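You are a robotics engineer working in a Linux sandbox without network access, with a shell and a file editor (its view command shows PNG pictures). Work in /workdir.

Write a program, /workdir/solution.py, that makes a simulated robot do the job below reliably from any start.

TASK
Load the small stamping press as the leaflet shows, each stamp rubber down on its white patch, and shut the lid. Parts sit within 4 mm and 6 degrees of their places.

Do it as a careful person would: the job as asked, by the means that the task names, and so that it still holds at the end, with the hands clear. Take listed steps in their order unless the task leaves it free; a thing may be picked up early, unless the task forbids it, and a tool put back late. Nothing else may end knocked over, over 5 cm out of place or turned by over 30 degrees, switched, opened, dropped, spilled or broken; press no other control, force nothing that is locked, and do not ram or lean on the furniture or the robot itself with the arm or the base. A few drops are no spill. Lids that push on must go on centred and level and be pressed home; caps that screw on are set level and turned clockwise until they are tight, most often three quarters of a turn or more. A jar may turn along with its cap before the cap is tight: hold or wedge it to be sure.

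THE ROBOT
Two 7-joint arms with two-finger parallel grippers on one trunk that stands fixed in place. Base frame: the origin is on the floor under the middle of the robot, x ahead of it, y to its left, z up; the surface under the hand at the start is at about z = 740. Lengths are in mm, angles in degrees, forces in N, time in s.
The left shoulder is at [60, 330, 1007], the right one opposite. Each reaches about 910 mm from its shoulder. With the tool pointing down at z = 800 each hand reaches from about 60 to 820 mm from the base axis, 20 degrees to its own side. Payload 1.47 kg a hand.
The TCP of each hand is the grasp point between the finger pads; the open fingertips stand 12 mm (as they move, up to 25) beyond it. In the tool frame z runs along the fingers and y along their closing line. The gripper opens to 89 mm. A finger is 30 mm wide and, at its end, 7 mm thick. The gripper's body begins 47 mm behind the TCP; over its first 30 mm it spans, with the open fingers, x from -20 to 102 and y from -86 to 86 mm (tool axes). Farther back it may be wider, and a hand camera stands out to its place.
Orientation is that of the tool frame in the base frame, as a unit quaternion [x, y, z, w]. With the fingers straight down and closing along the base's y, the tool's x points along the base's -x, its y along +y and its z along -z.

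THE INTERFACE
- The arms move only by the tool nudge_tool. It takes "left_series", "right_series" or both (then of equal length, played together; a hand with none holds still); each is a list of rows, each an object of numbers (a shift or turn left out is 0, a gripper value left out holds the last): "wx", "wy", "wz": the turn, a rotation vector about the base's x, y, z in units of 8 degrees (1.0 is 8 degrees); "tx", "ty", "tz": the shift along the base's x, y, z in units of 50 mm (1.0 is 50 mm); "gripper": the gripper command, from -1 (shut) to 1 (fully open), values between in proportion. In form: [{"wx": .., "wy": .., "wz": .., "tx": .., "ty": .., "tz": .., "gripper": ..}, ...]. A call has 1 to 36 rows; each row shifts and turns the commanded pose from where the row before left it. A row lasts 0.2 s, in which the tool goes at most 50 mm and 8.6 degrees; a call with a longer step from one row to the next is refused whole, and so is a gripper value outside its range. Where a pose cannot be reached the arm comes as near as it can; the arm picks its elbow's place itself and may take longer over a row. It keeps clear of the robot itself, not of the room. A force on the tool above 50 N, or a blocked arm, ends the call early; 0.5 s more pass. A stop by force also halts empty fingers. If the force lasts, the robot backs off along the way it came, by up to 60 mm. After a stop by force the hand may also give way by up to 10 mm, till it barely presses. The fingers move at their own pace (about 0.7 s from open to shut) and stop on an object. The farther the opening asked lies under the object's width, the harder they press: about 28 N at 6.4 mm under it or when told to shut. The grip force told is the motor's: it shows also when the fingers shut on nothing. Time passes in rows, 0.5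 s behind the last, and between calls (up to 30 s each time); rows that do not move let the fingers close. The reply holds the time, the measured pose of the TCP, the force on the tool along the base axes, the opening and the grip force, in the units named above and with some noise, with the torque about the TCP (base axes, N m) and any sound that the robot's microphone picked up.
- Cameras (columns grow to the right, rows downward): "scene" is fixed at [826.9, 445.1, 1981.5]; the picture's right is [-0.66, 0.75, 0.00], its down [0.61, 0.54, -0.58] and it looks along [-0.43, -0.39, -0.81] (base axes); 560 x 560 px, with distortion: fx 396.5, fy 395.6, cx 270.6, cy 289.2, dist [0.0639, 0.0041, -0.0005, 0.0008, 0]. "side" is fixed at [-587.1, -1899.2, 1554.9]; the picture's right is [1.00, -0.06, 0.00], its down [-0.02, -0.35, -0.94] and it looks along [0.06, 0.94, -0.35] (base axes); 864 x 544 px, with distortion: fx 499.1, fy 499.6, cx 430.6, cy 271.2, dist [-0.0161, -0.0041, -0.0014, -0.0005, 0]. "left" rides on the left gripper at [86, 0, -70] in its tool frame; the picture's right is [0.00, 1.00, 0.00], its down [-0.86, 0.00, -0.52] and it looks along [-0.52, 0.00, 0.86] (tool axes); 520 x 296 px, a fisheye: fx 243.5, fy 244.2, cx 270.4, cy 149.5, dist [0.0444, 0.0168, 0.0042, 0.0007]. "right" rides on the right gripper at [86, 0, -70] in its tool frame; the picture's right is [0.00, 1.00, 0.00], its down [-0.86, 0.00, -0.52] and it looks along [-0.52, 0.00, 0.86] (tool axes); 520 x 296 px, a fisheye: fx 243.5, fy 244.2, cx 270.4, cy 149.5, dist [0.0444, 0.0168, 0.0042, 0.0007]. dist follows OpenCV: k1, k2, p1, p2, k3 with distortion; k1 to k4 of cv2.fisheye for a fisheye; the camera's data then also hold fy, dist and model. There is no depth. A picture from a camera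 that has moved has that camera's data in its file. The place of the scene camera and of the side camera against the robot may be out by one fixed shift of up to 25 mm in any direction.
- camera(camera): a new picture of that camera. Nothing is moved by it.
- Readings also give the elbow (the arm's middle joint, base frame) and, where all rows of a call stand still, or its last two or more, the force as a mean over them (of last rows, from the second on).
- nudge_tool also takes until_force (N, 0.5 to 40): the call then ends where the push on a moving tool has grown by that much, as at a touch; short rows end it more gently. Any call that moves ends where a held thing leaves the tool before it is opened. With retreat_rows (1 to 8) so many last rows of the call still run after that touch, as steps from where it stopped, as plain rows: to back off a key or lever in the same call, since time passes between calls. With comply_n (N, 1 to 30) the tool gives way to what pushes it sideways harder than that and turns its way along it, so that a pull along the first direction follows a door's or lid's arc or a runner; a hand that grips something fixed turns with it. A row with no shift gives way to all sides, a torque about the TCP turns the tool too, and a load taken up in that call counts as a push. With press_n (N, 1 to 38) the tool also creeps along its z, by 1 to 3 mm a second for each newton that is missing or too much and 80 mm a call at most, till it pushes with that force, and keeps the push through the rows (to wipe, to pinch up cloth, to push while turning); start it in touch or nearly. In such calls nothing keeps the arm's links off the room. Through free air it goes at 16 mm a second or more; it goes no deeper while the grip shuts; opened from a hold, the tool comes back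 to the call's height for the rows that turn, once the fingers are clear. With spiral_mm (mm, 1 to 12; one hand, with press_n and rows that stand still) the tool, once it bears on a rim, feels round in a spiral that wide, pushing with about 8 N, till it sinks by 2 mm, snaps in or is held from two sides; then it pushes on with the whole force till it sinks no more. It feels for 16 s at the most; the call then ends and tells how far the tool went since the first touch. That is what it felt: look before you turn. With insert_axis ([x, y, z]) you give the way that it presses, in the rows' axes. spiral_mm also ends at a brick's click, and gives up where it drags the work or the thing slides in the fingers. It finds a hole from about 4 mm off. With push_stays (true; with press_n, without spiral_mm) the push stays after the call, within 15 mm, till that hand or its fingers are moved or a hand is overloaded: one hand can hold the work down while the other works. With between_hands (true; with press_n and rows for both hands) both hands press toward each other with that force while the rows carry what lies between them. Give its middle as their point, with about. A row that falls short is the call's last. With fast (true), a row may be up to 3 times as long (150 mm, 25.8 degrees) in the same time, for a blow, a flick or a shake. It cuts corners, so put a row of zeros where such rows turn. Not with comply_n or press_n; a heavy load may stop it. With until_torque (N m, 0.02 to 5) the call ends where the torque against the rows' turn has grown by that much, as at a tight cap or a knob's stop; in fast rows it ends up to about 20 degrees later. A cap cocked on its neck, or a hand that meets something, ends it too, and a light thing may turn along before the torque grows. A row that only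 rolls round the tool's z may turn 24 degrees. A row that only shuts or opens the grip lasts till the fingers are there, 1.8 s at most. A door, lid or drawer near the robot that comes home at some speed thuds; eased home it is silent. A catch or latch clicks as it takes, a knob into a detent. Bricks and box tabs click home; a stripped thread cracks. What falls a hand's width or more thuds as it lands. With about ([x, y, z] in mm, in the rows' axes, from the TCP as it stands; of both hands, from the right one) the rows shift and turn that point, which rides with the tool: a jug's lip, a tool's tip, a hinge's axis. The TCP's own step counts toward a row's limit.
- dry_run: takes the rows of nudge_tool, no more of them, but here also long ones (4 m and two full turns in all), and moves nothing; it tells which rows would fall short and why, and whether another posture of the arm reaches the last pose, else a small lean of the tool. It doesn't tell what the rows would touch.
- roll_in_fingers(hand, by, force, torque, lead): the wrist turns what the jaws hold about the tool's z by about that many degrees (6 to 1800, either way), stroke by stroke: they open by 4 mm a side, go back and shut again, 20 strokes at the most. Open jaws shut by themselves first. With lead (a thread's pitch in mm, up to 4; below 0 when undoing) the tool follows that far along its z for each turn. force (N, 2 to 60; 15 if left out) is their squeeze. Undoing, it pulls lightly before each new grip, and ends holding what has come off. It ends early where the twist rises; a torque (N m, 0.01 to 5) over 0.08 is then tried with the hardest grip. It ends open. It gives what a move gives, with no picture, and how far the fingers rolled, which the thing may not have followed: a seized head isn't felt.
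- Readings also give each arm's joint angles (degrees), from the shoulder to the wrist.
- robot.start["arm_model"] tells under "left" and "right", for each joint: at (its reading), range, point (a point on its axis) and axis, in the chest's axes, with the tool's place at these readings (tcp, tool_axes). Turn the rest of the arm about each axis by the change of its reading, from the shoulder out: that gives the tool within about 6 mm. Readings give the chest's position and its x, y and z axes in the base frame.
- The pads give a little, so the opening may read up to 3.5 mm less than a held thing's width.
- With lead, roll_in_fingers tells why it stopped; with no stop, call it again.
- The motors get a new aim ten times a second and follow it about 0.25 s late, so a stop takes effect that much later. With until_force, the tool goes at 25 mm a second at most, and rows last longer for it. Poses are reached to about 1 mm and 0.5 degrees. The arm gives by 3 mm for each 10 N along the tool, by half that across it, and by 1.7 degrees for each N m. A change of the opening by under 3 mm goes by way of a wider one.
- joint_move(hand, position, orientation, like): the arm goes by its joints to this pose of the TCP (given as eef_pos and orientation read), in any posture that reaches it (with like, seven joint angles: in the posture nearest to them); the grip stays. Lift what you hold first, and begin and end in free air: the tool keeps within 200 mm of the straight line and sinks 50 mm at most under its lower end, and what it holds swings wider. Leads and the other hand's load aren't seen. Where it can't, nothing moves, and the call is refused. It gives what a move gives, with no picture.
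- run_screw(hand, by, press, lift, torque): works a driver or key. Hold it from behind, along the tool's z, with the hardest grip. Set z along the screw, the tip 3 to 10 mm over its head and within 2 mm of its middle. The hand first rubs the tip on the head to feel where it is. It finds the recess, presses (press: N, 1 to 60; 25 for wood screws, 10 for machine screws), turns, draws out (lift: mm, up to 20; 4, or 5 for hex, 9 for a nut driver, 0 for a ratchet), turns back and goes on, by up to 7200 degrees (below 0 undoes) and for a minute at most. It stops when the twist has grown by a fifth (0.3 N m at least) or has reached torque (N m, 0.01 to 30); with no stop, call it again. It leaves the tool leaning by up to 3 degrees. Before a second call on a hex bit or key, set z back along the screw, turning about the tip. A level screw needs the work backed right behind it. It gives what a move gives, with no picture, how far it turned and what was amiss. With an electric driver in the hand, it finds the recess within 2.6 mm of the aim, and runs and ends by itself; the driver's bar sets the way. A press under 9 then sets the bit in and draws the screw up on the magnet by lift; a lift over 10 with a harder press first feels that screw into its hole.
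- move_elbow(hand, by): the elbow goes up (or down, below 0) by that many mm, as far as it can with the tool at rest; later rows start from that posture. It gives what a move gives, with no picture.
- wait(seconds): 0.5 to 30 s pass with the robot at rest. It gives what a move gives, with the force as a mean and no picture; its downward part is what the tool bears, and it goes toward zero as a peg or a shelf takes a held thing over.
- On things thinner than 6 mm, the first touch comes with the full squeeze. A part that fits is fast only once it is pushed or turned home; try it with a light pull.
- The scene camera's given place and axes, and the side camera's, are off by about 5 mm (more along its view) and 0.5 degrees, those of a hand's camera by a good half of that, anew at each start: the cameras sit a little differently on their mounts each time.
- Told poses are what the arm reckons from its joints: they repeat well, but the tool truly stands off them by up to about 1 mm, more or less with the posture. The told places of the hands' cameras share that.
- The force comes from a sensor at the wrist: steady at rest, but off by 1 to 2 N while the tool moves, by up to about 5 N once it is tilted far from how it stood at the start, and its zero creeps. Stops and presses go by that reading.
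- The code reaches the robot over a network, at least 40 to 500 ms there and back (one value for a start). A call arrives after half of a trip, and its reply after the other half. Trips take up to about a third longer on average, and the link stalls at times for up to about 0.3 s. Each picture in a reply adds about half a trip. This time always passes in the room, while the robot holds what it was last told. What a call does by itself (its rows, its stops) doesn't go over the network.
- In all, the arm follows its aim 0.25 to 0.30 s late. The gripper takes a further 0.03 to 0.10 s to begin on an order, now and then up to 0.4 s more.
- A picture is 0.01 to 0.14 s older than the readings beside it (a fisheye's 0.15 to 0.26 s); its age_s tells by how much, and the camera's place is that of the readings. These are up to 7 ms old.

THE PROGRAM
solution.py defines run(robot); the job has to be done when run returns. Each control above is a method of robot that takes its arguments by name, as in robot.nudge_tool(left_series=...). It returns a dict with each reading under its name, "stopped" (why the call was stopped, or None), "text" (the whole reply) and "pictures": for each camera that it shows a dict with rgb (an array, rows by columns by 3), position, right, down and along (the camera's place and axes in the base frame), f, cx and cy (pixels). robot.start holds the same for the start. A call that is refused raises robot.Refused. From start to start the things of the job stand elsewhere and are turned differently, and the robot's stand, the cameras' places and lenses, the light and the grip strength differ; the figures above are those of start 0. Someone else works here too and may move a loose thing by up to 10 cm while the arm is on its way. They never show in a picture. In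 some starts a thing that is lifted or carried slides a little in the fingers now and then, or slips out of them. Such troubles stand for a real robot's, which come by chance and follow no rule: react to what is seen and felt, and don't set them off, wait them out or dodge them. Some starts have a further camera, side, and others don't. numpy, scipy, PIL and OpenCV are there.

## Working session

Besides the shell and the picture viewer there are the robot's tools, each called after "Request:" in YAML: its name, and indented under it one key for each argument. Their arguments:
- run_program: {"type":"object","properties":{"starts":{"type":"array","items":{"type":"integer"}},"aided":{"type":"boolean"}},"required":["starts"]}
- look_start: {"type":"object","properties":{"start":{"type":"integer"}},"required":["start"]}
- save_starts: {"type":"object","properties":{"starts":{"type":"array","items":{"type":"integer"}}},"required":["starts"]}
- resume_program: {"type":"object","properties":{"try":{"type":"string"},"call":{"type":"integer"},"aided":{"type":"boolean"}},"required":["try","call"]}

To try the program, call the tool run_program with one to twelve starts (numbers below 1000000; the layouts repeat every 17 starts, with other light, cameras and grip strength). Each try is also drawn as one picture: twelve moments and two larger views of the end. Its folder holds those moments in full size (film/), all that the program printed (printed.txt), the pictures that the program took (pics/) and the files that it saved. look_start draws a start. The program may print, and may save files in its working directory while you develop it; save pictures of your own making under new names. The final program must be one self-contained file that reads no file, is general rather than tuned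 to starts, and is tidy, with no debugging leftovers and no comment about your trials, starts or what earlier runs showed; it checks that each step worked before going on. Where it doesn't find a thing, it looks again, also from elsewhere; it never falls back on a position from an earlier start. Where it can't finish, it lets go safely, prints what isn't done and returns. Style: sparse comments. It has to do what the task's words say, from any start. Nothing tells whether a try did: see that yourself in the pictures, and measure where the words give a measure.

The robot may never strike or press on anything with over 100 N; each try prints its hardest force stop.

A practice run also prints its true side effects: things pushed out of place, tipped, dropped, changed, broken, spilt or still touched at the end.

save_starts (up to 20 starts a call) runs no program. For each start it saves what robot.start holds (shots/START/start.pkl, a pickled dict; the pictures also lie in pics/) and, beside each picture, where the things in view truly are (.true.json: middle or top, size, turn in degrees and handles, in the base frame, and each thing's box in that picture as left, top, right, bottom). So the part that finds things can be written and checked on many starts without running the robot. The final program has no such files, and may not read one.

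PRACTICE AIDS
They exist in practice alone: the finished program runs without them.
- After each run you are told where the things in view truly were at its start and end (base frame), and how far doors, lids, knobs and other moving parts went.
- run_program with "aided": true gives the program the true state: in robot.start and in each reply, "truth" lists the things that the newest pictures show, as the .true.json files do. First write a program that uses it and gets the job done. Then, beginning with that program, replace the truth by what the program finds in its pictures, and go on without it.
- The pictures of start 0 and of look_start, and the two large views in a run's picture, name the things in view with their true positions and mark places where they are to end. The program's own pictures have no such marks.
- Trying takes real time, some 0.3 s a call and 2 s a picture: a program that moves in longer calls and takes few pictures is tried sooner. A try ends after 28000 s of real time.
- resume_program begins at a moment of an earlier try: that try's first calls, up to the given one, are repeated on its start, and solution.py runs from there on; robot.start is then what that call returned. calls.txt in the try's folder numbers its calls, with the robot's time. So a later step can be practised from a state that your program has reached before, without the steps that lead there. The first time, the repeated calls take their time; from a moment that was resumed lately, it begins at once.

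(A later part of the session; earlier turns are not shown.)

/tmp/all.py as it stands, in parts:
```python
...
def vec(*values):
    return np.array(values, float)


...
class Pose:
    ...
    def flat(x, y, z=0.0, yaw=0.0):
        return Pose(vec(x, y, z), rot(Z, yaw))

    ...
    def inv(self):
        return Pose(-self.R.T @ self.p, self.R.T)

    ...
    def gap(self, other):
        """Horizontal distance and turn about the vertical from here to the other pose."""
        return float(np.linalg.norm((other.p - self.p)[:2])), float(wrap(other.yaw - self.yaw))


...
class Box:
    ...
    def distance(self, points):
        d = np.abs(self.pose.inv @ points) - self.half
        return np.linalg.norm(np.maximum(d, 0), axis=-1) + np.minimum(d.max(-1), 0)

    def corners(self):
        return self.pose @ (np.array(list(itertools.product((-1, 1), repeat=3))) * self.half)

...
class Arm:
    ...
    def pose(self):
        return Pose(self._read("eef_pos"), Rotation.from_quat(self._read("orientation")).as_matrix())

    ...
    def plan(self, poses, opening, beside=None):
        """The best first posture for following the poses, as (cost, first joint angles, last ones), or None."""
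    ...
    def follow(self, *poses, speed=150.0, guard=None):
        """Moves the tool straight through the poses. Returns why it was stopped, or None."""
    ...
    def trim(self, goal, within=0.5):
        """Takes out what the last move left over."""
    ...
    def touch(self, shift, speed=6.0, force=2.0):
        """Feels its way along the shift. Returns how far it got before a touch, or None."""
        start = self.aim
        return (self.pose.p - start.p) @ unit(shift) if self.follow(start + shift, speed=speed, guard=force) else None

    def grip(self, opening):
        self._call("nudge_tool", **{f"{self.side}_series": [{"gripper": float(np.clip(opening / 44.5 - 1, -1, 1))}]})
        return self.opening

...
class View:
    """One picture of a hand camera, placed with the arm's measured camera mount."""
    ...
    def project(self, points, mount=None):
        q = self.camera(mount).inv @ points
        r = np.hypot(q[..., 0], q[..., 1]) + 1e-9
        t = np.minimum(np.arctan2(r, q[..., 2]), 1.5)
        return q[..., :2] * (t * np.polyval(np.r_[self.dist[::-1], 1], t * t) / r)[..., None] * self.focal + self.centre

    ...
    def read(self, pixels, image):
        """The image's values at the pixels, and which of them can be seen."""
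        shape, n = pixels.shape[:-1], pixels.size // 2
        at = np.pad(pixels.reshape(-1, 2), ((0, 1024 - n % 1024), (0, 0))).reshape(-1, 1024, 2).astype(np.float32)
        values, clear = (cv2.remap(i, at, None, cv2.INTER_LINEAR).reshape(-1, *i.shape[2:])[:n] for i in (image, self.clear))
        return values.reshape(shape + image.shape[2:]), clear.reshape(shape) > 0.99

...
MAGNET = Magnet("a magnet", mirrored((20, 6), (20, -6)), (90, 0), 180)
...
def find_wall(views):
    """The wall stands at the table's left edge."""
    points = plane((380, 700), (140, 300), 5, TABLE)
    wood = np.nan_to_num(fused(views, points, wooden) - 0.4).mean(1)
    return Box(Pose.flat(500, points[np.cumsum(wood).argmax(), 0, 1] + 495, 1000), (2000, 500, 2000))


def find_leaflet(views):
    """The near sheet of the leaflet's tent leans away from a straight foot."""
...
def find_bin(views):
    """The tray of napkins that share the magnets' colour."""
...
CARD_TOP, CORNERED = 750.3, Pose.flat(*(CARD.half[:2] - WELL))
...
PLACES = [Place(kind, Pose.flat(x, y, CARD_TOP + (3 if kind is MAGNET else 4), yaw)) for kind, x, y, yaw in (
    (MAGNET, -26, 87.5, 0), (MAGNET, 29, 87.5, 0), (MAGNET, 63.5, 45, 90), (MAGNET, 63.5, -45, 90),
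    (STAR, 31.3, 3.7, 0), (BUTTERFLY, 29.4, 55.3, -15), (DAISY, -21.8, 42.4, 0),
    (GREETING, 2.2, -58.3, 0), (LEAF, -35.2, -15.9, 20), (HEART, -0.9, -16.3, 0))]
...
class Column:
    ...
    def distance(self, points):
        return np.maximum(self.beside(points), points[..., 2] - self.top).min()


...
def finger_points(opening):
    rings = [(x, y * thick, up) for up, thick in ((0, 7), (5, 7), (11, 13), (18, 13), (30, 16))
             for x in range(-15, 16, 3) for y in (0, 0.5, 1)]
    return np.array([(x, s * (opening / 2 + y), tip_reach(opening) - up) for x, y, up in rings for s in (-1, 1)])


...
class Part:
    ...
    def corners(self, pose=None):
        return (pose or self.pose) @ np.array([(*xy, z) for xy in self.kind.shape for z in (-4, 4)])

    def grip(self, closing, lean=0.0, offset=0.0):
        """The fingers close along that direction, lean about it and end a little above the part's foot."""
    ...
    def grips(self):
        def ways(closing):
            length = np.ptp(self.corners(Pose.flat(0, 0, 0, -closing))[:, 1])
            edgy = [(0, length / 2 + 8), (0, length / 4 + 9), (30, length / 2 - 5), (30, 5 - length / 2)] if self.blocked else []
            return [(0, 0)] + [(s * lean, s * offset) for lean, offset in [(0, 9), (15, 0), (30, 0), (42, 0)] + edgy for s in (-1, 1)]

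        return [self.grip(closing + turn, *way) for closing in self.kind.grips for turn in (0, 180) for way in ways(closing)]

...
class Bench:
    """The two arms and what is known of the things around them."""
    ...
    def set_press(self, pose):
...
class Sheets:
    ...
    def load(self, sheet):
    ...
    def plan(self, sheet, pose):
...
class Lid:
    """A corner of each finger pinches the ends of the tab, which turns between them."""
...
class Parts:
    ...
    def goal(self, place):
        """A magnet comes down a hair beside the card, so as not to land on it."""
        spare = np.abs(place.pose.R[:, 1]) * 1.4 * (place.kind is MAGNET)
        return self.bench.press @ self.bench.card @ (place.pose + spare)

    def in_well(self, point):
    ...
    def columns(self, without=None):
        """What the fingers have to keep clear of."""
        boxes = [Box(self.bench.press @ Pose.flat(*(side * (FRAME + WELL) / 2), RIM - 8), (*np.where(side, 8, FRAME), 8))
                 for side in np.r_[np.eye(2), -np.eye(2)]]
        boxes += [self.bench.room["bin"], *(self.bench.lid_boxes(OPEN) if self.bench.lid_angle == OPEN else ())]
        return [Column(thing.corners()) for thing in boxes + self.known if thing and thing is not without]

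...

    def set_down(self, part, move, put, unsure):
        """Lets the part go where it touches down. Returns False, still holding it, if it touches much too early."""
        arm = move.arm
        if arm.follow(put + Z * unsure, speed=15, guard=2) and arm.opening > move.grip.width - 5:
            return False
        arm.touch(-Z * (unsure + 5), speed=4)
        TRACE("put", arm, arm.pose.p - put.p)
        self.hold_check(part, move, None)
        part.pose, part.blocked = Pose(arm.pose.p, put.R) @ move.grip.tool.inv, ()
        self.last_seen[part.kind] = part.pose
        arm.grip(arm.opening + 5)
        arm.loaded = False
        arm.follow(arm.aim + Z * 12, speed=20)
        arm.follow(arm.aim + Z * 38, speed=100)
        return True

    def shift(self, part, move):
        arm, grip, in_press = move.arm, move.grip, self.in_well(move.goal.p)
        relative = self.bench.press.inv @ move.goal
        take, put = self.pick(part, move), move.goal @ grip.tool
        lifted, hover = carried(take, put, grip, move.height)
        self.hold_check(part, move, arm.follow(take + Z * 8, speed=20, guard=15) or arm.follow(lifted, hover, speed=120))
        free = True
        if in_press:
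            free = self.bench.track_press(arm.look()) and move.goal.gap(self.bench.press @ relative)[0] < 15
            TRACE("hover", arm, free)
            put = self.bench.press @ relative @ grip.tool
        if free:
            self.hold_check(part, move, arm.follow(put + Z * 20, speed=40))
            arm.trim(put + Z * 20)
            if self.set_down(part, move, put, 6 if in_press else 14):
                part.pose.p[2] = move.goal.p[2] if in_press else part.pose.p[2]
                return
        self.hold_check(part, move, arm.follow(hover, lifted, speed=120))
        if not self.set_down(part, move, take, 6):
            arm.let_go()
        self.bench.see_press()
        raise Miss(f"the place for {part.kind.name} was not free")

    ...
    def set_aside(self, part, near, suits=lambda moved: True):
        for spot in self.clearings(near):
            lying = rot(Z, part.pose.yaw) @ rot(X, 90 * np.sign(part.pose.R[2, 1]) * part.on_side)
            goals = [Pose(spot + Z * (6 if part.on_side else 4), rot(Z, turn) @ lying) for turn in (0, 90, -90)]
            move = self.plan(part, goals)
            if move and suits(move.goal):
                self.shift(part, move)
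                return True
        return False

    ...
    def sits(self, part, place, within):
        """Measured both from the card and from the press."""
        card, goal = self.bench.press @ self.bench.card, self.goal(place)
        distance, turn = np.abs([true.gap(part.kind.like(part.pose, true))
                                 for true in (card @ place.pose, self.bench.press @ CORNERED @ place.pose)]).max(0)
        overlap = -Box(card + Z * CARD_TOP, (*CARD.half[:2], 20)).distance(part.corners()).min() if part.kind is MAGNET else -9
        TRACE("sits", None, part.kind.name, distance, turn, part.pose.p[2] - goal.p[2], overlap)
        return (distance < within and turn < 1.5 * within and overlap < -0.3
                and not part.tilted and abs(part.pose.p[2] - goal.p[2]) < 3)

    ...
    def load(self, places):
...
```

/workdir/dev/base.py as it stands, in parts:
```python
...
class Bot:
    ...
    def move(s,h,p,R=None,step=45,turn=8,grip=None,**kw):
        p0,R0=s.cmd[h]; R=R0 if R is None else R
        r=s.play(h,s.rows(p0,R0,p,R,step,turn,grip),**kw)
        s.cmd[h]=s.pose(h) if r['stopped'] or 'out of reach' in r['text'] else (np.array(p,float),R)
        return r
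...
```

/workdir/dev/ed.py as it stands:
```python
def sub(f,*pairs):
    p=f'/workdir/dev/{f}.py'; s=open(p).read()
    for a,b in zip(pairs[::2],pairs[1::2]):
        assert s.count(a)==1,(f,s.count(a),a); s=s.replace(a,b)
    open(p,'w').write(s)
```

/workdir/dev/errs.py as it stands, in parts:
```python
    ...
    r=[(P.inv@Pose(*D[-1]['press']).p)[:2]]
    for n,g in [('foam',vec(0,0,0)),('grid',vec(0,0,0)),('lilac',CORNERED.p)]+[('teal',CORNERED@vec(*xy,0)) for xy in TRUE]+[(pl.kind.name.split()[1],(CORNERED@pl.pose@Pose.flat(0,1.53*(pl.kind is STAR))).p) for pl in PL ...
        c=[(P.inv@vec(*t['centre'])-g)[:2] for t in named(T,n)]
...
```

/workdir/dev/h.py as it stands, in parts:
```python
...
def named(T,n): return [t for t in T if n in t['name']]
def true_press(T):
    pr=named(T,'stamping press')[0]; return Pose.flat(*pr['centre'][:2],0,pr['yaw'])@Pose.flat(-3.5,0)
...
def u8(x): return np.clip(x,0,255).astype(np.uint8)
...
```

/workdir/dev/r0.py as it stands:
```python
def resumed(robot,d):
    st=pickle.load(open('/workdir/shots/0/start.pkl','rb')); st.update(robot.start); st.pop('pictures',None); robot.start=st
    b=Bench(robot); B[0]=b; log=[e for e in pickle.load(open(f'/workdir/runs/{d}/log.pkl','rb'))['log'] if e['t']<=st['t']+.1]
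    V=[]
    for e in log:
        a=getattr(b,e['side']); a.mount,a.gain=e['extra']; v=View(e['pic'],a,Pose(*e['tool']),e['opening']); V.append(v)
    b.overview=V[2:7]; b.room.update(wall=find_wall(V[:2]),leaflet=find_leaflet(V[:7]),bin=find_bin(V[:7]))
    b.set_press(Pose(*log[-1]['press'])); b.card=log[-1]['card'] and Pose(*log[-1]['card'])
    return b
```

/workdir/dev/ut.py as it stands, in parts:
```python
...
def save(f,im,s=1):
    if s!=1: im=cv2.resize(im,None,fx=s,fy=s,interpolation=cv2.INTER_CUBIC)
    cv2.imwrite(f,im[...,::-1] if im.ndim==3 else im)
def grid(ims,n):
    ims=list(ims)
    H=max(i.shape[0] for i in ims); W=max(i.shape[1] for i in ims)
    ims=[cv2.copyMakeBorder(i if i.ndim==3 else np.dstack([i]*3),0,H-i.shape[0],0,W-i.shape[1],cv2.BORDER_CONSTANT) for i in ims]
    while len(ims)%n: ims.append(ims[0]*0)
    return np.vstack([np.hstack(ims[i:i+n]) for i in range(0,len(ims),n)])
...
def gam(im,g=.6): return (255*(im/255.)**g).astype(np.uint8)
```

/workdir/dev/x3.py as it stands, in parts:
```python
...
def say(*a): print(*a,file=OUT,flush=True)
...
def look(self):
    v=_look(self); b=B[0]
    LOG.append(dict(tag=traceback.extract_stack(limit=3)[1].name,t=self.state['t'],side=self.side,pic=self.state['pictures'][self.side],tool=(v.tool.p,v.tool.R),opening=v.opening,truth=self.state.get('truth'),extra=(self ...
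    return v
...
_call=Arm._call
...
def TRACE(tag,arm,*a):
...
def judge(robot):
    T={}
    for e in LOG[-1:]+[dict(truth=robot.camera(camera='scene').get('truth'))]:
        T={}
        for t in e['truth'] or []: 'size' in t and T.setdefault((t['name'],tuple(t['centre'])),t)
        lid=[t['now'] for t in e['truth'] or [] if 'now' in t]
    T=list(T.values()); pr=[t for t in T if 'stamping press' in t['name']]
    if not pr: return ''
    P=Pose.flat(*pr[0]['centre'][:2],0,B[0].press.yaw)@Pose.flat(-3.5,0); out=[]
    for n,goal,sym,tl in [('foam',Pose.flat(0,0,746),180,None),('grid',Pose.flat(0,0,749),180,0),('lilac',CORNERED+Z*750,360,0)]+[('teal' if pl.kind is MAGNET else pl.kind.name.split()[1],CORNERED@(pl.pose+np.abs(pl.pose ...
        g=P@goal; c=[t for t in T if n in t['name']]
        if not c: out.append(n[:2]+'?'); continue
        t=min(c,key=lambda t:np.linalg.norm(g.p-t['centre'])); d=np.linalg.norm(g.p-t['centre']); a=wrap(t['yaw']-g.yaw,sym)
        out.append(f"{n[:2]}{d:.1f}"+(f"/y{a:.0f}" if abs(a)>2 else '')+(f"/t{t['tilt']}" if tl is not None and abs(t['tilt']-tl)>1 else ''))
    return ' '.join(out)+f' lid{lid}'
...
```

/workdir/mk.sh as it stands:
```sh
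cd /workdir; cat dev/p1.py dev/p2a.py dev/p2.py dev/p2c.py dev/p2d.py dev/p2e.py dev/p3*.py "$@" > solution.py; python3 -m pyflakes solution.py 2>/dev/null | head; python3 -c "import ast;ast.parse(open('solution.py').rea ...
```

```bash
cd /workdir; awk '$2>490 && $2<500' runs/032_start57/calls.txt; grep -E "card|sits a mag|put|lost|miss|slide" runs/032_start53/trace.txt | cut -c1-250 | head -70
```

```text
284 491.4 s nudge_tool
285 494.1 s nudge_tool
286 495.4 s nudge_tool
287 496.9 s nudge_tool
288 498.1 s nudge_tool
289 499.3 s wait
290 499.4 s camera
350 card [-17.8 -16.7   0. ] 0.14  r o88.9
361 slide [-1.2 -2.3 -0. ] None  r o0.0 |lilac  [-17.2 -17.4 750. ] y0 t0
366 card [-17.9 -17.8   0. ] 0.13  r o88.9
402 miss the fingers got no hold of a magnet 
441 put [ 0.   0.4 -0. ]  l o12.0 |teal m hand[13.8  0.3 24.9] y-0 t0
480 put [-0.2 -0.   1.6]  l o12.0 |small  [  3.5   0.  749. ] y0 t0 |teal m hand[ 0.3 -0.4 24.3] y-0 t1 |lilac  hand[27.8 87.2 29.5] y1 t0 |magnet hand[44.5 68.9 30.5] y-0 t0
485 sits a magnet 1.1 0.72 0.00 -0.36  |teal m [-43.7  70.2 753. ] y-180 t0
525 put [ 0.4 -0.1  0.3]  l o12.0 |teal m hand[-0.1 -0.7 25. ] y0 t0
530 sits a magnet 1.5 0.21 0.00 -1.5 
573 put [ 0.2 -0.3  1. ]  l o12.0 |teal m hand[-51.   91.9  16. ] y89 t0 |teal m hand[-49.5  36.9  16.5] y-90 t0 |teal m hand[-8.  -0.5 26.6] y-1 t0 |magnet hand[18.1 48.3 38.8] y89 t0 |thick  hand[18.3 48.3 41.9] y89 t0
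578 sits a magnet 2.3 0.11 0.00 -2.4  |teal m [ 48.   29.8 753. ] y-90 t0
613 put [ 0.1  0.1 -0.2]  l o12.0 |teal m hand[-1.1  0.2 24.5] y-0 t1
618 sits a magnet 2.2 0.37 0.00 -2.3 
623 sits a magnet 3.0 0.46 0.00 -2.8 
623 sits a magnet 1.4 0.22 0.00 -1.2 
623 sits a magnet 2.0 0.17 0.00 -1.8 
623 sits a magnet 1.9 0.61 0.00 -1.9 
626 card [-16.8 -16.9   0. ] 0.53  r o88.9
728 put [ 0.2 -0.2 -0.9]  l o28.9 |star r hand[ 9.8  0.4 22.3] y0 t180
771 put [0.2 0.2 7.6]  l o17.9 |greeti hand[-0.2 -0.3 23.1] y-0 t179
856 put [-0.5 -0.5 -0.7]  l o28.9 |star r hand[ 4.7 -3.1 25.5] y36 t180
899 put [ 0.2  0.1 -0.8]  l o26.0 |butter hand[ 6.  -0.4 25.1] y0 t180
954 put [ 0.3  0.5 -0.7]  l o40.0 |daisy  hand[ 0.6 -0.3 21.9] y30 t180
1008 put [ 0.5  0.6 -0.3]  l o17.9 |daisy  hand[-15.5 -99.9  31.5] y0 t180 |butter hand[  32.8 -113.1   18.6] y-15 t180 |star r hand[ 33.9 -64.1  18.3] y-1 t180 |greeti hand[ 5.8 -0.  24.8] y0 t179
1065 put [-0.5 -0.8 -0.7]  l o19.2 |daisy  hand[60.7 20.2 10.6] y84 t180 |leaf r hand[ 6.4 -0.5 25.3] y-77 t180
1123 put [ 0.4  0.6 -1.2]  l o24.7 |heart  hand[ 5.9 -0.7 24.8] y0 t180
1134 sits a magnet 3.7 0.38 -0.00 -3.3 
1142 sits a magnet 4.6 0.67 -0.09 -3.9 
1142 sits a magnet 2.4 0.49 0.00 -1.4 
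1142 sits a magnet 3.8 0.27 0.00 -2.1 
1150 sits a magnet 4.1 0.33 0.07 -2.2 
1150 sits a magnet 3.8 0.84 0.00 -1.8 
1156 sits a magnet 3.6 0.57 0.04 -1.9 
1192 put [ 0.3 -0.9  1.2]  l o12.0 |small  [  3.5   0.  749. ] y0 t0 |leaf r hand[ -8.9 104.5  25.2] y19 t180 |teal m hand[ 0.2 -0.5 25.9] y-0 t0
1197 sits a magnet 2.5 0.72 0.00 -1.7 
1234 put [ 0.3 -0.3 -0.2]  l o40.0 |greeti hand[-61.7 102.2  22.2] y0 t180 |teal m hand[-0.7 -0.8 23.4] y-90 t0
1239 sits a magnet 2.5 0.95 0.00 -1.5 
1273 put [ 0.2 -0.1  0.9]  l o12.0 |teal m hand[134.4 -36.   25.8] y-89 t0 |teal m hand[ 1.   0.1 25.6] y-0 t0
1278 sits a magnet 3.9 0.28 0.00 -1.7 
1287 sits a magnet 4.0 0.38 -0.11 -2.4 
1321 put [-0.3  0.1  2.7]  l o12.0 |teal m hand[ 0.2 -0.3 25.4] y0 t0
1326 sits a magnet 3.6 0.61 0.00 -1.9 
1335 sits a magnet 3.9 0.66 -0.72 -2.5 
1360 lost stopped in row 3 (left hand): the force on the too  l o12.0 |small  [  3.5   0.  749. ] y0 t0 |daisy  [-37.9  24.3 754. ] y-178 t180 |butter [ 11.8  38.2 754. ] y166 t180 |star r [ 13.7 -10.8 754. ] y-179 t180 |leaf r [-50.9 -34.  754. ] y-
1365 miss a magnet slipped from the fingers 
1403 put [-0.4 -0.   0.6]  l o12.0 |teal m hand[ 0.1  0.1 25.3] y-0 t0
1408 sits a magnet 3.5 0.30 0.00 -1.6 
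1417 sits a magnet 3.9 0.45 -0.12 -2.1 
1448 put [-0.  -0.2  0.7]  l o12.0 |butter hand[-97.8  33.2  24.3] y74 t180 |teal m hand[-0.2 -0.1 25.4] y-0 t0 |magnet hand[-60.1  46.9  29.3] y88 t0
1452 sits a magnet 3.5 0.68 0.00 -2.1 
1458 sits a magnet 3.9 0.54 -0.40 -2.3 
1491 put [ 0.7 -0.1  0.6]  l o12.0 |butter hand[-98.3  33.   24.4] y74 t180 |greeti hand[12.2 62.  24.2] y89 t180 |teal m hand[-85.6  -1.8  25.5] y-1 t0 |lilac  hand[-43.8  64.   28.3] y88 t0
1496 sits a magnet 3.4 0.86 0.00 -1.9 
1502 sits a magnet 3.5 0.66 -0.84 -2.0 
1535 put [ 0.2 -0.5  1.4]  l o12.0
1540 sits a magnet 3.3 0.91 0.00 -1.7 
1546 sits a magnet 3.4 0.92 -0.43 -1.7 
1583 put [0.6 0.1 1.1]  l o12.0 |teal m hand[-1.  -0.5 25.8] y-0 t1
1588 sits a magnet 3.5 1.1 0.00 -1.8 
1594 sits a magnet 3.8 0.86 -0.69 -2.1 
1625 put [-0.3  0.2  1.2]  l o12.0
1630 sits a magnet 4.3 0.67 0.00 -2.3 
1636 sits a magnet 3.8 1.1 -0.28 -2.0 
1667 put [ 0.4 -0.2  1.3]  l o12.0 |heart  hand[-27.2  64.1  25.1] y88 t180
1672 sits a magnet 3.2 0.61 0.00 -1.8 
1678 sits a magnet 3.5 0.49 -1.00 -1.9 
1709 put [ 0.4 -0.   1.2]  l o12.0 |star r hand[-49.5  33.4  25. ] y89 t180
1714 sits a magnet 3.8 0.85 0.00 -2.3 
1720 sits a magnet 3.8 0.68 -0.53 -2.4 
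1753 put [0.6 0.4 0.8]  l o12.0
```

```bash
cd /workdir; cat > dev/t_drift.py <<'E'
exec(open('/workdir/dev/h.py').read())
for d in sys.argv[1:]:
    D=pickle.load(open(d+'/log.pkl','rb'))['log']; last={}; print(d)
    for e in D:
        if not e['card'] or not e['truth']: continue
        out=''
        for n in ('stamping press','lilac','grid sheet','foam'):
            t=named(e['truth'],n)
            if t:
                k=(*t[0]['centre'][:2],t[0]['yaw'])
                if last.get(n)!=k: out+=f' {n[:5]} {k[0]:.0f},{k[1]:.0f},{k[2]:.0f}'
                last[n]=k
        if out: print(f"  {e['t']:.0f} {e['tag']}",out)
E
python3 dev/t_drift.py runs/032_start53 runs/032_start55 runs/032_start62 runs/032_start61; awk '$1>425 && $1<490 || $1>700 && $1<900' runs/032_start53/trace.txt | grep -v REFUSED | cut -c1-150
```

```text
runs/032_start53
  387 close_views  stamp 616,-42,89 lilac 633,-63,89 grid  615,-46,89 foam 615,-45,89
  485 fill  stamp 615,-42,89 lilac 632,-62,90 grid  614,-45,89
  578 fill  lilac 632,-63,89 grid  614,-46,89 foam 615,-46,89
  618 fill  grid  614,-45,89
  682 look_over  grid  615,-45,89
  695 close_views  stamp 616,-42,89
  701 pick  foam 615,-45,89
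  735 close_views  lilac 632,-62,89
  807 look_over  stamp 616,-41,89
  1013 fill  lilac 633,-63,89
  1197 fill  stamp 615,-41,89
  1267 shift  stamp 616,-41,89 grid  616,-45,89
  1314 shift  lilac 633,-62,89 grid  615,-44,89
  1371 close_views  stamp 614,-41,89 lilac 632,-61,89 grid  614,-45,89 foam 614,-46,89
  1452 fill  grid  614,-44,89
  1483 shift  lilac 632,-60,89 foam 614,-45,89
  1496 fill  lilac 631,-60,89
  1574 shift  lilac 632,-61,89 grid  614,-45,89
  1588 fill  lilac 631,-60,89
  1618 shift  grid  614,-44,89
  1660 shift  lilac 632,-60,89 grid  615,-45,89
  1672 fill  grid  615,-44,89
  1714 fill  lilac 631,-60,89 grid  614,-44,89
runs/032_start55
  556 close_views  stamp 579,-95,160 lilac 605,-87,160 grid  582,-98,160 foam 581,-97,160
  599 fill  lilac 604,-87,160
  757 fill  lilac 605,-86,160 grid  582,-97,160
  789 shift  lilac 604,-86,160 grid  581,-97,160
  844 fill  grid  581,-96,160
  1218 shift  lilac 605,-86,160 grid  582,-96,160
  1232 fill  lilac 604,-86,160
  1291 shift  grid  581,-97,160
  1337 close_views  stamp 578,-93,160 lilac 604,-84,160 grid  581,-94,160 foam 581,-95,160
runs/032_start62
  517 close_views  stamp 587,-175,165 lilac 612,-164,165 grid  591,-176,165 foam 589,-176,165
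  606 shift  lilac 612,-165,165
  621 fill  lilac 611,-165,165 grid  590,-177,165
  860 fill  lilac 610,-165,165 grid  589,-177,165
  989 close_views  lilac 612,-164,165 foam 590,-176,165
  1371 shift  stamp 587,-176,165 grid  591,-176,165 foam 589,-177,165
  1385 fill  grid  590,-176,165
  1413 shift  lilac 611,-165,165 grid  589,-177,165
  1464 shift  grid  590,-177,165
  1547 look_over  lilac 612,-165,165 grid  590,-178,165 foam 590,-177,165
runs/032_start61
  346 close_views  stamp 406,0,79 lilac 420,-24,79 grid  405,-4,79 foam 405,-2,79
  432 fill  grid  405,-3,79
  495 close_views  stamp 407,0,79
  568 pick  stamp 407,1,79
  624 look_over  stamp 406,1,80 lilac 420,-23,80 grid  405,-3,80 foam 405,-2,80
  668 fill  stamp 407,2,79 lilac 420,-20,79 grid  407,-1,79 foam 406,-2,79
  696 shift  grid  406,-1,79
  706 fill  lilac 420,-21,79 grid  406,-2,79
  744 fill  lilac 419,-20,79
  785 fill  grid  405,-2,79
  829 fill  lilac 420,-20,79 grid  407,-2,79
  859 close_views  lilac 420,-22,79
  896 fill  lilac 421,-22,79
  944 fill  lilac 420,-22,79
  1242 shift  stamp 406,1,79 lilac 419,-23,79 grid  405,-3,79 foam 406,-3,79
  1254 fill  lilac 419,-22,79
  1277 shift  lilac 419,-23,79
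  1290 fill  lilac 419,-22,79 grid  405,-2,79
  1340 look_over  stamp 406,1,80 lilac 419,-23,80 grid  405,-3,80
441 put [ 0.   0.4 -0. ]  l o12.0 |teal m hand[13.8  0.3 24.9] y-0 t0
452 inspect a magnet [439.6 170.5 744.3] -147 [ 0. -0.  1.] 0.83  l o17.2
456 refit a magnet 0.89 1.2 0.34  l o21.3
466 down -0.39 12 21 0.00  l o20.8
468 held  l o12.0 |teal m hand[-0.1 -0.5 24.6] y-1 t0
474 track False 0.98 0.67 -0.23  l o12.0
474 hover True  l o12.0 |teal m hand[-0.1 -0.7 24.3] y-1 t0
480 put [-0.2 -0.   1.6]  l o12.0 |small  [  3.5   0.  749. ] y0 t0 |teal m hand[ 0.3 -0.4 24.3] y-0 t1 |lilac  hand[27.8 87.2 29.5] y1 t0 |magnet han
485 track False 0.94 1.9 0.46  l o17.2
485 refit a magnet 0.92 1.4 -0.26  l o17.2
485 sits a magnet 1.1 0.72 0.00 -0.36  |teal m [-43.7  70.2 753. ] y-180 t0
701 refit the star stamp 1.0 0.11 0.06  l o38.0
711 down -1.2 29 38 1.0  l o38.0
713 held  l o28.9 |teal m hand[-314.9 -152.    21. ] y-1 t0 |teal m hand[-258.9 -150.5   20.9] y0 t0 |teal m hand[-222.5 -107.8   21.1] y89 t0 |teal m
728 put [ 0.2 -0.2 -0.9]  l o28.9 |star r hand[ 9.8  0.4 22.3] y0 t180
738 inspect the greeting stamp None  l o34.1
745 inspect the greeting stamp [628.5 248.4 752.9] -90 [-0.  0.  1.] 0.98  l o34.1
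750 refit the greeting stamp 0.96 0.64 -0.13  l o26.8
760 down -1.0 18 27 0.00  l o26.8
762 held  l o17.9
771 put [0.2 0.2 7.6]  l o17.9 |greeti hand[-0.2 -0.3 23.1] y-0 t179
799 swing 178.0 None [-0.3 -0.7  1.5]  r o48.1 |teal m [ 48.6 -61.2 753. ] y-90 t0
807 track False 1.00 0.73 0.43  r o88.9
807 tab 0.00 1.0 0.00  r o88.9
807 tab 178.0 1.0 0.78  r o88.9
817 inspect the star stamp None  l o23.1
823 inspect the star stamp [765.8 310.  744.5] -180 [-0.  0.  1.] 1.0  l o23.1
831 refit the star stamp 1.0 0.41 0.08  l o38.0
838 down -1.0 29 38 1.2  l o38.0
840 held  l o28.9 |butter hand[ 42.6 -58.4   6.8] y-52 t180 |heart  hand[118.8 -71.9 -13.8] y-54 t180
847 track False 0.95 0.62 -0.22  l o28.9
847 hover True  l o28.9 |star r hand[ 5.1 -3.4 25.6] y36 t180
856 put [-0.5 -0.5 -0.7]  l o28.9 |star r hand[ 4.7 -3.1 25.5] y36 t180
861 track False 0.95 0.22 -0.01  l o33.5
861 refit the star stamp 0.95 0.78 -0.41  l o33.5
861 sits the star stamp 2.5 0.41 0.00 -9 
870 inspect the butterfly stamp [700.6 287.6 752.9] -88 [-0.  0.  1.] 1.0  l o33.5
874 refit the butterfly stamp 1.0 0.23 0.14  l o34.8
882 down -1.5 26 35 1.2  l o34.8
884 held  l o26.0
892 track False 0.92 0.30 0.00  l o26.0
892 hover True  l o26.0 |butter hand[ 6.3 -0.3 24.8] y-0 t180
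899 put [ 0.2  0.1 -0.8]  l o26.0 |butter hand[ 6.  -0.4 25.1] y0 t180
```

```bash
cd /workdir; cat > dev/t_drift.py <<'E'
exec(open('/workdir/dev/h.py').read())
for d in sys.argv[1:]:
    D=pickle.load(open(d+'/log.pkl','rb'))['log']; last={}; print(d); P=None
    for e in D:
        if not e['card'] or not e['truth']: continue
        out=''
        if named(e['truth'],'stamping press'): P=true_press(e['truth'])
        for t in e['truth']:
            if 'size' not in t or P is None: continue
            p=P.inv@vec(*t['centre']); n=t['name'][:4]
            if n not in('lila','magn','teal','smal') or np.abs(p[:2]).max()>100 or p[2]>757: continue
            if n=='teal': n='m%d'%(1+np.argmin([np.linalg.norm(p-CORNERED@pl.pose.p) for pl in PLACES[:4]]))
            k=vec(*t['centre'][:2])
            if n not in last or np.abs(last[n]-k).max()>1.1: out+=f' {n} {p[0]:.1f},{p[1]:.1f}'; last[n]=k
        if out: print(f"  {e['t']:.0f} {e['tag']}",out)
E
python3 dev/t_drift.py runs/032_start{53,55,62,61,63}
```

```text
runs/032_start53
  387 close_views  smal 3.5,0.0 lila -17.2,-17.4 magn -0.5,0.9
  485 fill  m1 -43.7,70.2
  530 fill  m2 11.2,72.1
  578 fill  m1 -44.8,73.2 m3 48.0,29.8
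  618 fill  m4 48.6,-61.2
  1197 fill  m1 -45.7,70.2
  1239 fill  m3 45.0,27.7
  1267 shift  m2 9.3,71.1
  1278 fill  m4 46.6,-62.3
  1314 shift  m2 11.2,72.1 magn 0.5,0.9
  1371 close_views  smal 3.5,0.0 m1 -45.7,71.2 m3 48.0,26.8 m4 48.6,-65.2 lila -16.2,-18.3
  1408 fill  m4 48.6,-61.2
  1452 fill  m4 49.5,-58.2
  1660 shift  m1 -45.7,69.2
  1758 fill  m4 51.5,-57.2
runs/032_start55
  556 close_views  smal 3.5,-0.0 lila -18.2,-16.4 magn -0.3,1.8
  599 fill  m1 -44.6,70.8
  646 fill  m2 10.4,71.7
  757 fill  m3 44.5,27.7
  803 fill  m1 -42.4,70.6 m3 47.7,27.8
  844 fill  m4 47.9,-60.5 magn 1.3,0.3
  1218 shift  m2 12.0,70.1
  1232 fill  m1 -44.6,70.8
  1337 close_views  smal 3.5,-0.0 m1 -44.3,69.9 m3 47.1,26.5 m4 47.3,-61.8 lila -17.9,-17.3 magn 0.3,-0.1
runs/032_start62
  517 close_views  smal 3.5,-0.0 lila -17.8,-17.1 magn -0.6,-0.1
  565 fill  m1 -43.8,72.2
  724 fill  m2 11.0,72.4
  820 fill  m3 46.9,31.3
  860 fill  m4 46.5,-59.9 lila -16.1,-15.6 magn 1.1,1.4
  918 fill  m3 47.4,29.4
  989 close_views  lila -17.8,-17.1
  1371 shift  m4 46.3,-63.1 magn -0.4,-1.0
  1413 shift  magn 1.3,0.4
  1426 fill  m4 48.0,-61.6 m3 49.6,28.9
runs/032_start61
  346 close_views  smal 3.5,0.0 lila -17.4,-18.3 magn -0.6,0.2
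  432 fill  m1 -43.8,70.3
  668 fill  smal 3.5,0.0 m1 -44.0,71.3 m2 7.8,72.1 lila -15.6,-17.0 magn 0.6,-0.6
  706 fill  m2 12.9,72.1
  744 fill  m3 49.0,28.2 m1 -45.3,73.0
  785 fill  m4 48.3,-62.6 magn -0.8,1.2
  829 fill  m1 -42.2,72.6 magn -0.4,-0.8
  859 close_views  lila -17.6,-17.3
  1219 fill  m1 -44.9,71.1
  1242 shift  magn -0.6,0.2
  1254 fill  m2 12.1,70.9
  1290 fill  m3 47.0,27.8
runs/032_start63
  445 close_views  smal 3.5,-0.0 lila -17.8,-16.9 magn -0.1,0.1
  491 fill  m1 -44.6,71.3
  540 fill  m1 -42.9,72.4
  680 fill  m2 12.0,71.3
  734 fill  m3 47.1,28.4
  839 fill  m4 48.0,-61.8
```

```bash
cd /workdir; cat > dev/e9.py <<'E'
def _run(robot):
    b=resumed(robot,'032_start57'); a=b.left; P=Pose.flat(551,-2,0,92)@Pose.flat(-3.5,0); p0=a.pose.p
    def tell(tag):
        a._call('camera',camera='left'); T=a.state['truth']; o=''
        for t in T:
            if 'size' in t and t['name'][:4] in('teal','lila','magn','smal'):
                p=P.inv@vec(*t['centre'])
                if np.abs(p[:2]).max()<100: o+=f" {t['name'][:2]} {p[0]:.0f},{p[1]:.0f},{p[2]-700:.0f},t{t['tilt']}"
        say(tag,P.R.T@(a.pose.p-p0),P.R.T@a.force,a.opening,o)
    def step(v): a._call('nudge_tool',left_series=[dict(zip(('tx','ty','tz'),(P.R@vec(*v)/100).tolist()))]*2)
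    tell('s'); step((0,0,-2)); tell('d')
    for i in range(8): step((0,0,-.6)); tell('d')
    for i in range(8): step((0,0,.8)); tell('u')
    step((0,0,-6.2)); tell('d')
    for i in range(6): step((0,-.7,0)); tell('in')
    for i in range(4): step((0,1,0)); tell('out')
    a.grip(17); tell('open')
    for i in range(8): step((0,-1,0)); tell('push')
E
sh mk.sh dev/x3.py dev/r0.py dev/e9.py
```

```text
(no output)
```

Request:
resume_program:
  try: "032_start57"
  call: 284
  aided: true

```text
start 57: the program ran to its end; ended at 543 s after 76 calls; force stops 0; side effects: wp magnet0 is still touched; picture: runs/033_start57/film.png
truly, at the start (base frame, mm): small stamping press middle [550.0, -2.0, 749.0], turned 92.0 degrees; daisy rubber stamp middle [745.0, 412.0, 752.0], turned 90.0 degrees; butterfly rubber stamp middle [745.0, 348.0, 752.0], turned 90.0 degrees; star rubber stamp middle [747.0, 284.0, 752.0], turned 90.0 degrees; leaf rubber stamp middle [678.0, 420.0, 752.0], turned 90.0 degrees; heart rubber stamp middle [678.0, 372.0, 752.0], turned 90.0 degrees; greeting rubber stamp middle [678.0, 298.0, 752.0], turned 90.0 degrees; teal magnet middle [619.0, 321.0, 752.0], turned -139.0 degrees; teal magnet middle [682.0, 517.0, 744.0], turned -50.0 degrees; teal magnet middle [581.0, 487.0, 744.0], turned 111.0 degrees; teal magnet middle [699.0, 99.0, 744.0], turned 105.0 degrees; lilac card panel middle [611.0, -245.0, 803.0], turned -67.0 degrees; magnetic grid sheet middle [626.0, -282.0, 820.0], turned -67.0 degrees; thick foam pad middle [642.0, -319.0, 820.0], turned 113.0 degrees; small press lid middle [544.0, 188.0, 760.0], turned to 178.0 degrees (shut 0.0, open 178.0); stamp board middle [660.0, 350.0, 744.0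], turned -90.0 degrees
truly, at the end (base frame, mm): small stamping press middle [552.0, -2.0, 749.0], turned 92.0 degrees; daisy rubber stamp middle [745.0, 412.0, 752.0], turned 90.0 degrees; butterfly rubber stamp middle [745.0, 348.0, 752.0], turned 90.0 degrees; star rubber stamp middle [747.0, 284.0, 752.0], turned 90.0 degrees; leaf rubber stamp middle [678.0, 420.0, 752.0], turned 90.0 degrees; greeting rubber stamp middle [678.0, 298.0, 752.0], turned 90.0 degrees; teal magnet middle [483.0, 2.0, 753.0], turned -88.0 degrees; teal magnet middle [483.0, -51.0, 753.0], turned 92.0 degrees; lilac card panel middle [571.0, -22.0, 750.0], turned 92.0 degrees; magnetic grid sheet middle [552.0, -5.0, 749.0], turned 92.0 degrees; thick foam pad middle [552.0, -5.0, 746.0], turned 92.0 degrees; small press lid middle [546.0, 188.0, 760.0], turned to 178.0 degrees (shut 0.0, open 178.0); sheet holder middle [627.0, -283.0, 756.0], turned -67.0 degrees; stamp board middle [660.0, 350.0, 744.0], turned -90.0 degrees; press leaflet middle [905.0, 37.0, 873.0], turned -88.0 degrees; stall tray middle [530.0, -304.0, 532.0], turned 180.0 degrees
truly, parts that move: small press lid turns from 0 (shut) to 178 (open) degrees: 178 at the start, 178 to 178 on the way, 178 at the end
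fo0.5 gr0.5 li1.0 te1.7 te1.4 te54.8/y-90 te136.5/y-90 st330.7/y178 bu413.5/y-167 da506.4/y178 gr320.7/y178 le486.1/y158 he405.7/y178 lid[178.0]
```

```bash
cd /workdir; cut -c1-200 runs/033_start57/trace.txt
```

```text
s [0. 0. 0.] [0.  0.3 0.1] 12.1  sm 4,0,49,t0 te 11,71,59,t1 te -43,70,53,t0 li -17,-18,50,t0 ma -1,-1,49,t0
d [ 0.3 -0.1 -0.8] [-0.2  0.3  0.2] 12.1  sm 4,0,49,t0 te 11,71,58,t1 te -43,70,53,t0 li -17,-18,50,t0 ma -1,-1,49,t0
d [ 0.3 -0.  -2. ] [-0.4  0.6  0. ] 12.1  sm 4,0,49,t0 te 11,71,57,t1 te -43,70,53,t0 li -17,-18,50,t0 ma -1,-1,49,t0
d [ 0.3 -0.  -1.9] [-0.1  0.6  0.1] 12.1  sm 4,0,49,t0 te 11,71,57,t1 te -43,70,53,t0 li -17,-18,50,t0 ma -1,-1,49,t0
d [ 0.2  0.3 -3. ] [-0.3  0.5  0.3] 12.1  sm 4,0,49,t0 te 11,71,56,t1 te -43,70,53,t0 li -17,-18,50,t0 ma -1,-1,49,t0
d [ 0.2  0.1 -3.9] [ 0.2  0.2 -0.3] 12.1  sm 4,0,49,t0 te 11,71,55,t1 te -43,70,53,t0 li -17,-17,50,t0 ma -0,0,49,t0
d [ 0.3  0.2 -3.9] [0.6 0.4 0. ] 12.1  sm 4,0,49,t0 te 11,71,55,t1 te -43,70,53,t0 li -17,-17,50,t0 ma -0,0,49,t0
d [ 0.3  0.1 -4.9] [0.1 0.2 0.1] 12.1  sm 4,0,49,t0 te 11,71,54,t1 te -43,70,53,t0 li -17,-17,50,t0 ma -0,0,49,t0
d [ 0.3  0.1 -4.9] [-0.1  0.3  0.1] 12.1  sm 4,0,49,t0 te 11,71,54,t1 te -43,70,53,t0 li -17,-17,50,t0 ma -0,0,49,t0
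d [ 0.2 -0.1 -5.2] [0.1 0.3 1.9] 12.1  sm 4,0,49,t0 te 11,71,53,t0 te -43,70,53,t0 li -17,-17,50,t0 ma -0,0,49,t0
u [ 0.3  0.1 -5.2] [0.1 0.6 1. ] 12.1  sm 4,0,49,t0 te 11,71,53,t1 te -43,71,53,t0 li -17,-17,50,t0 ma -0,0,49,t0
u [ 0.2  0.1 -4.4] [0.  0.7 0.2] 12.1  sm 4,0,49,t0 te 11,71,54,t1 te -43,70,53,t0 li -17,-17,50,t0 ma -0,0,49,t0
u [ 0.2 -0.  -3.2] [-0.2  0.6  0. ] 12.1  sm 4,0,49,t0 te 11,71,55,t1 te -43,70,53,t0 li -17,-17,50,t0 ma -0,0,49,t0
u [ 0.3 -0.  -3.3] [0.  0.5 0. ] 12.1  sm 4,0,49,t0 te 11,71,55,t1 te -43,70,53,t0 li -17,-17,50,t0 ma -0,0,49,t0
u [ 0.2 -0.1 -2.1] [-0.3  0.4 -0.2] 12.1  sm 4,0,49,t0 te 11,71,56,t1 te -43,70,53,t0 li -17,-17,50,t0 ma -0,0,49,t0
u [ 0.1  0.1 -1.5] [-0.2  0.1 -0.1] 12.1  sm 4,0,49,t0 te 11,71,57,t1 te -43,70,53,t0 li -17,-17,50,t0 ma -0,0,49,t0
u [ 0.2  0.2 -0.3] [-0.3  0.1  0.3] 12.1  sm 4,0,49,t0 te 11,71,58,t1 te -43,70,53,t0 li -17,-17,50,t0 ma -0,0,49,t0
u [ 0.2 -0.1  0.6] [0.  0.4 0.3] 12.1  sm 4,0,49,t0 te 11,71,59,t1 te -43,70,53,t0 li -17,-17,50,t0 ma -0,0,49,t0
d [ 0.2 -0.2 -5.2] [-0.4  0.6  0.7] 12.1  sm 4,0,49,t0 te 11,71,53,t1 te -43,71,53,t0 li -17,-17,50,t0 ma -0,0,49,t0
in [ 0.1 -0.3 -5.3] [-0.3  0.6  1.8] 12.1  sm 4,0,49,t0 te 11,71,53,t1 te -43,71,53,t0 li -17,-17,50,t0 ma -0,0,49,t0
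in [ 0.5 -1.1 -5.3] [-0.5  1.1  1. ] 12.1  sm 4,0,49,t0 te 11,70,53,t1 te -43,71,53,t0 li -17,-17,50,t0 ma -0,0,49,t0
in [ 0.4 -1.3 -5.2] [-0.2  0.6  0.6] 12.1  sm 4,0,49,t0 te 11,70,53,t1 te -43,71,53,t0 li -17,-17,50,t0 ma -0,0,49,t0
in [ 0.1 -2.1 -5.4] [-0.7  1.1  2.2] 12.1  sm 4,0,49,t0 te 11,69,53,t0 te -43,71,53,t0 li -17,-18,50,t0 ma -0,0,49,t0
in [ 0.4 -2.1 -5.4] [-0.4  0.7  2.7] 12.1  sm 4,0,49,t0 te 11,69,53,t0 te -43,71,53,t0 li -17,-18,50,t0 ma -0,0,49,t0
in [ 0.5 -2.4 -5.3] [-0.3  2.5  1.5] 12.1  sm 4,0,49,t0 te 11,69,53,t1 te -43,71,53,t0 li -17,-18,50,t0 ma -0,0,49,t0
out [ 0.5 -2.3 -5.4] [-0.1  2.2  2.5] 12.1  sm 4,0,49,t0 te 11,69,53,t1 te -43,71,53,t0 li -17,-18,50,t0 ma -0,0,49,t0
out [ 0.5 -1.5 -5.3] [-0.2  0.1  0.7] 12.1  sm 4,0,49,t0 te 11,70,53,t1 te -43,71,53,t0 li -17,-18,50,t0 ma -0,0,49,t0
out [-0.  -0.8 -5.6] [-0.  -0.1  2.3] 12.1  sm 4,0,49,t0 te 11,70,53,t0 te -43,71,53,t0 li -17,-18,50,t0 ma -0,0,49,t0
out [ 0.9  0.9 -5.4] [-0.3  0.5  1. ] 12.1  sm 4,0,49,t0 te 12,72,53,t1 te -43,71,53,t0 li -17,-18,50,t0 ma -0,0,49,t0
open [ 0.1  0.6 -6.5] [-0.4  0.3  0.3] 16.8  sm 4,0,49,t0 te 10,71,53,t0 te -43,71,53,t0 li -17,-18,50,t0 ma -0,0,49,t0
push [ 0.2 -0.5 -6.3] [-0.4  0.6  0.1] 17.2  sm 4,0,49,t0 te 10,71,53,t0 te -43,71,53,t0 li -17,-18,50,t0 ma -0,0,49,t0
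push [ 0.3 -1.6 -6.2] [-0.7  0.5  0.1] 17.2  sm 4,0,49,t0 te 10,71,53,t0 te -43,71,53,t0 li -17,-18,50,t0 ma -0,0,49,t0
push [ 0.1 -2.3 -6.1] [-0.9  1.1  0.5] 17.2  sm 4,0,49,t0 te 10,71,53,t0 te -43,71,53,t0 li -17,-18,50,t0 ma -0,0,49,t0
push [ 0.2 -3.2 -6.2] [-0.7  1.8  0.3] 17.2  sm 4,0,49,t0 te 11,71,53,t0 te -42,70,53,t0 li -17,-18,50,t0 ma -1,-1,49,t0
push [ 0.3 -4.4 -6.1] [-0.4  0.6  0.5] 17.2  sm 4,0,49,t0 te 11,69,53,t0 te -42,70,53,t0 li -17,-18,50,t0 ma -1,-1,49,t0
push [ 0.  -4.9 -6. ] [-0.7  1.4  0.8] 17.2  sm 4,0,49,t0 te 11,69,53,t0 te -42,70,53,t0 li -17,-18,50,t0 ma -1,-1,49,t0
push [ 0.3 -5.3 -5.8] [-0.1  3.5  0.7] 17.6  sm 4,0,49,t0 te 11,69,53,t0 te -42,70,53,t0 li -17,-18,50,t0 ma -1,-1,49,t0
push [ 0.4 -6.3 -6. ] [-0.6  3.3  0.5] 17.6  sm 3,-1,49,t0 te 10,68,53,t0 te -43,70,53,t0 li -17,-19,50,t0 ma 0,-1,49,t0
END fo0.5 gr0.5 li1.0 te1.7 te1.4 te54.8/y-90 te136.5/y-90 st330.7/y178 bu413.5/y-167 da506.4/y178 gr320.7/y178 le486.1/y158 he405.7/y178 lid[178.0]
```

```bash
cd /workdir; cat > /tmp/e.py <<'E'
exec(open('/workdir/dev/ed.py').read())
sub('p2e','''(MAGNET, -26, 87.5, 0), (MAGNET, 29, 87.5, 0), (MAGNET, 63.5, 45, 90), (MAGNET, 63.5, -45, 90),''','''(MAGNET, -26, 87, 0), (MAGNET, 29, 87, 0), (MAGNET, 63, 45, 90), (MAGNET, 63, -45, 90),''')
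sub('p3c',
'''        """A magnet comes down a hair beside the card, so as not to land on it."""
        spare = np.abs(place.pose.R[:, 1]) * 1.4 * (place.kind is MAGNET)
        return self.bench.press @ self.bench.card @ (place.pose + spare)
''','''        return self.bench.press @ self.bench.card @ place.pose

    def aside(self, place):
        """A magnet comes down this far beside its place, so as not to land on the card, and then slides up to it."""
        return self.bench.press.R @ np.abs(place.pose.R[:, 1]) * 3 * (place.kind is MAGNET)
''',
'''    def set_down(self, part, move, put, unsure):''','''    def set_down(self, part, move, put, unsure, aside=0.0):''',
'''        if arm.follow(put + Z * unsure, speed=15, guard=2) and''','''        if arm.follow(put + aside + Z * unsure, speed=15, guard=2) and''',
'''        arm.touch(-Z * (unsure + 5), speed=4)
        TRACE("put", arm, arm.pose.p - put.p)
''','''        arm.touch(-Z * (unsure + 5), speed=3, force=1.5)
        TRACE("landed", arm, arm.force)
        if np.any(aside):
            arm.follow(arm.aim + (put.p - arm.aim.p) * (1, 1, 0), speed=3, guard=2)
        TRACE("put", arm, arm.pose.p - put.p, arm.force)
''',
'''    def shift(self, part, move):''','''    def shift(self, part, move, aside=0.0):''',
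'''arm.follow(put + Z * 20, speed=40))
            arm.trim(put + Z * 20)
            if self.set_down(part, move, put, 6 if in_press else 14):''','''arm.follow(put + aside + Z * 20, speed=40))
            arm.trim(put + aside + Z * 20)
            if self.set_down(part, move, put, 6 if in_press else 14, aside):''',
'''                    self.shift(part, move)
                    view = move.arm.look()''','''                    self.shift(part, move, self.aside(place))
                    view = move.arm.look()''',
'''and overlap < -0.3''','''and overlap < 1.8''',
'''if part.kind is MAGNET else -9''','''if part.kind is MAGNET else 0''')
p='/workdir/dev/x3.py'; s=open(p).read()
s=s.replace("CORNERED@(pl.pose+np.abs(pl.pose.R[:,1])*-.5*(pl.kind is MAGNET))@","CORNERED@pl.pose@"); open(p,'w').write(s)
E
python3 /tmp/e.py
cat > dev/off.py <<'E'
exec(open('/workdir/dev/h.py').read())
def offline(d,t=1e9):
    st=pickle.load(open('/workdir/shots/0/start.pkl','rb')); b=Bench(types.SimpleNamespace(start=st,Refused=KeyError))
    log=[e for e in pickle.load(open(f'/workdir/runs/{d}/log.pkl','rb'))['log'] if e['t']<=t+.1]; V=[]
    for e in log:
        a=getattr(b,e['side']); a.mount,a.gain=e['extra']; v=View(e['pic'],a,Pose(*e['tool']),e['opening']); v.t,v.tag,v.truth=e['t'],e['tag'],e['truth']; V.append(v)
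    S=[v for v in V if v.tag=='survey']; b.overview=S[2:]; b.room.update(wall=find_wall(S[:2]),leaflet=find_leaflet(S),bin=find_bin(S))
    b.set_press(Pose(*log[-1]['press'])); b.card=log[-1]['card'] and Pose(*log[-1]['card'])
    return b,V
E
cat > /tmp/a.py <<'E'
exec(open('/workdir/dev/off.py').read())
b,V=offline('032_start57'); bx=b.room['bin']; print(bx.corners()[::2], b.room['wall'].pose.p[1]-500)
v=V[-1]; ims=[]
for v in (V[-1],V[-2],b.overview[-1],b.overview[-2]):
    im=gam(u8(v.rgb),.8).copy(); c=bx.corners()
    for i,j in itertools.combinations(range(8),2):
        if bin(i^j).count('1')==1:
            for q in v.project(np.linspace(c[i],c[j],30)): cv2.circle(im,(int(q[0]),int(q[1])),1,(255,0,0),-1)
    ims.append(im)
save('v/a.png',grid(ims,2),1.4)
P=Parts(b,Lid(b)); part=Part(MAGNET,Pose.flat(681,516.4,743,-51)); P.known=[k for k in P.known if k.pose.gap(part.pose)[0]>10]+[part]
print([(k.kind.name,k.pose.p.round()) for k in P.known])
for g in part.grips()[:40:2]:
    take=part.pose@g.tool; print(g.width,round(g.cost,1),np.round(min(c.distance(take@finger_points(g.width+5)) for c in P.columns(part)),1),b.left.plan([take+Z*40,take],g.width+5) is not None,end=' | ')
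E
python3 /tmp/a.py
```

```text
[[745.  536.5 742. ]
 [547.  536.5 742. ]
 [745.  679.5 742. ]
 [547.  679.5 742. ]] 720.0
[('a magnet', array([619., 321., 748.])), ('a magnet', array([580., 481., 748.])), ('the star stamp', array([746., 286., 748.])), ('a magnet', array([698., 103., 748.])), ('the butterfly stamp', array([747., 347., 748.])), ('the daisy stamp', array([747., 411., 748.])), ('the greeting stamp', array([680., 296., 748.])), ('the leaf stamp', array([678., 420., 748.])), ('the heart stamp', array([678., 371., 748.])), ('a magnet', array([681., 516., 743.]))]
12 0.0 -7.0 False | 12 1.0 0.0 True | 12 1.2 -7.3 False | 12 2.5 -8.4 False | 12 3.5 -7.0 False | 12 1.0 0.0 True | 12 1.2 -7.3 False | 12 2.5 -8.4 False | 12 3.5 -7.0 False | 40 2.0 -19.3 False | 40 3.0 -13.6 False | 40 3.2 -18.6 False | 40 4.5 -19.0 False | 40 5.5 -16.6 False | 40 3.0 -13.6 False | 40 3.2 -18.6 False | 40 4.5 -19.0 False | 40 5.5 -16.6 False | 
```

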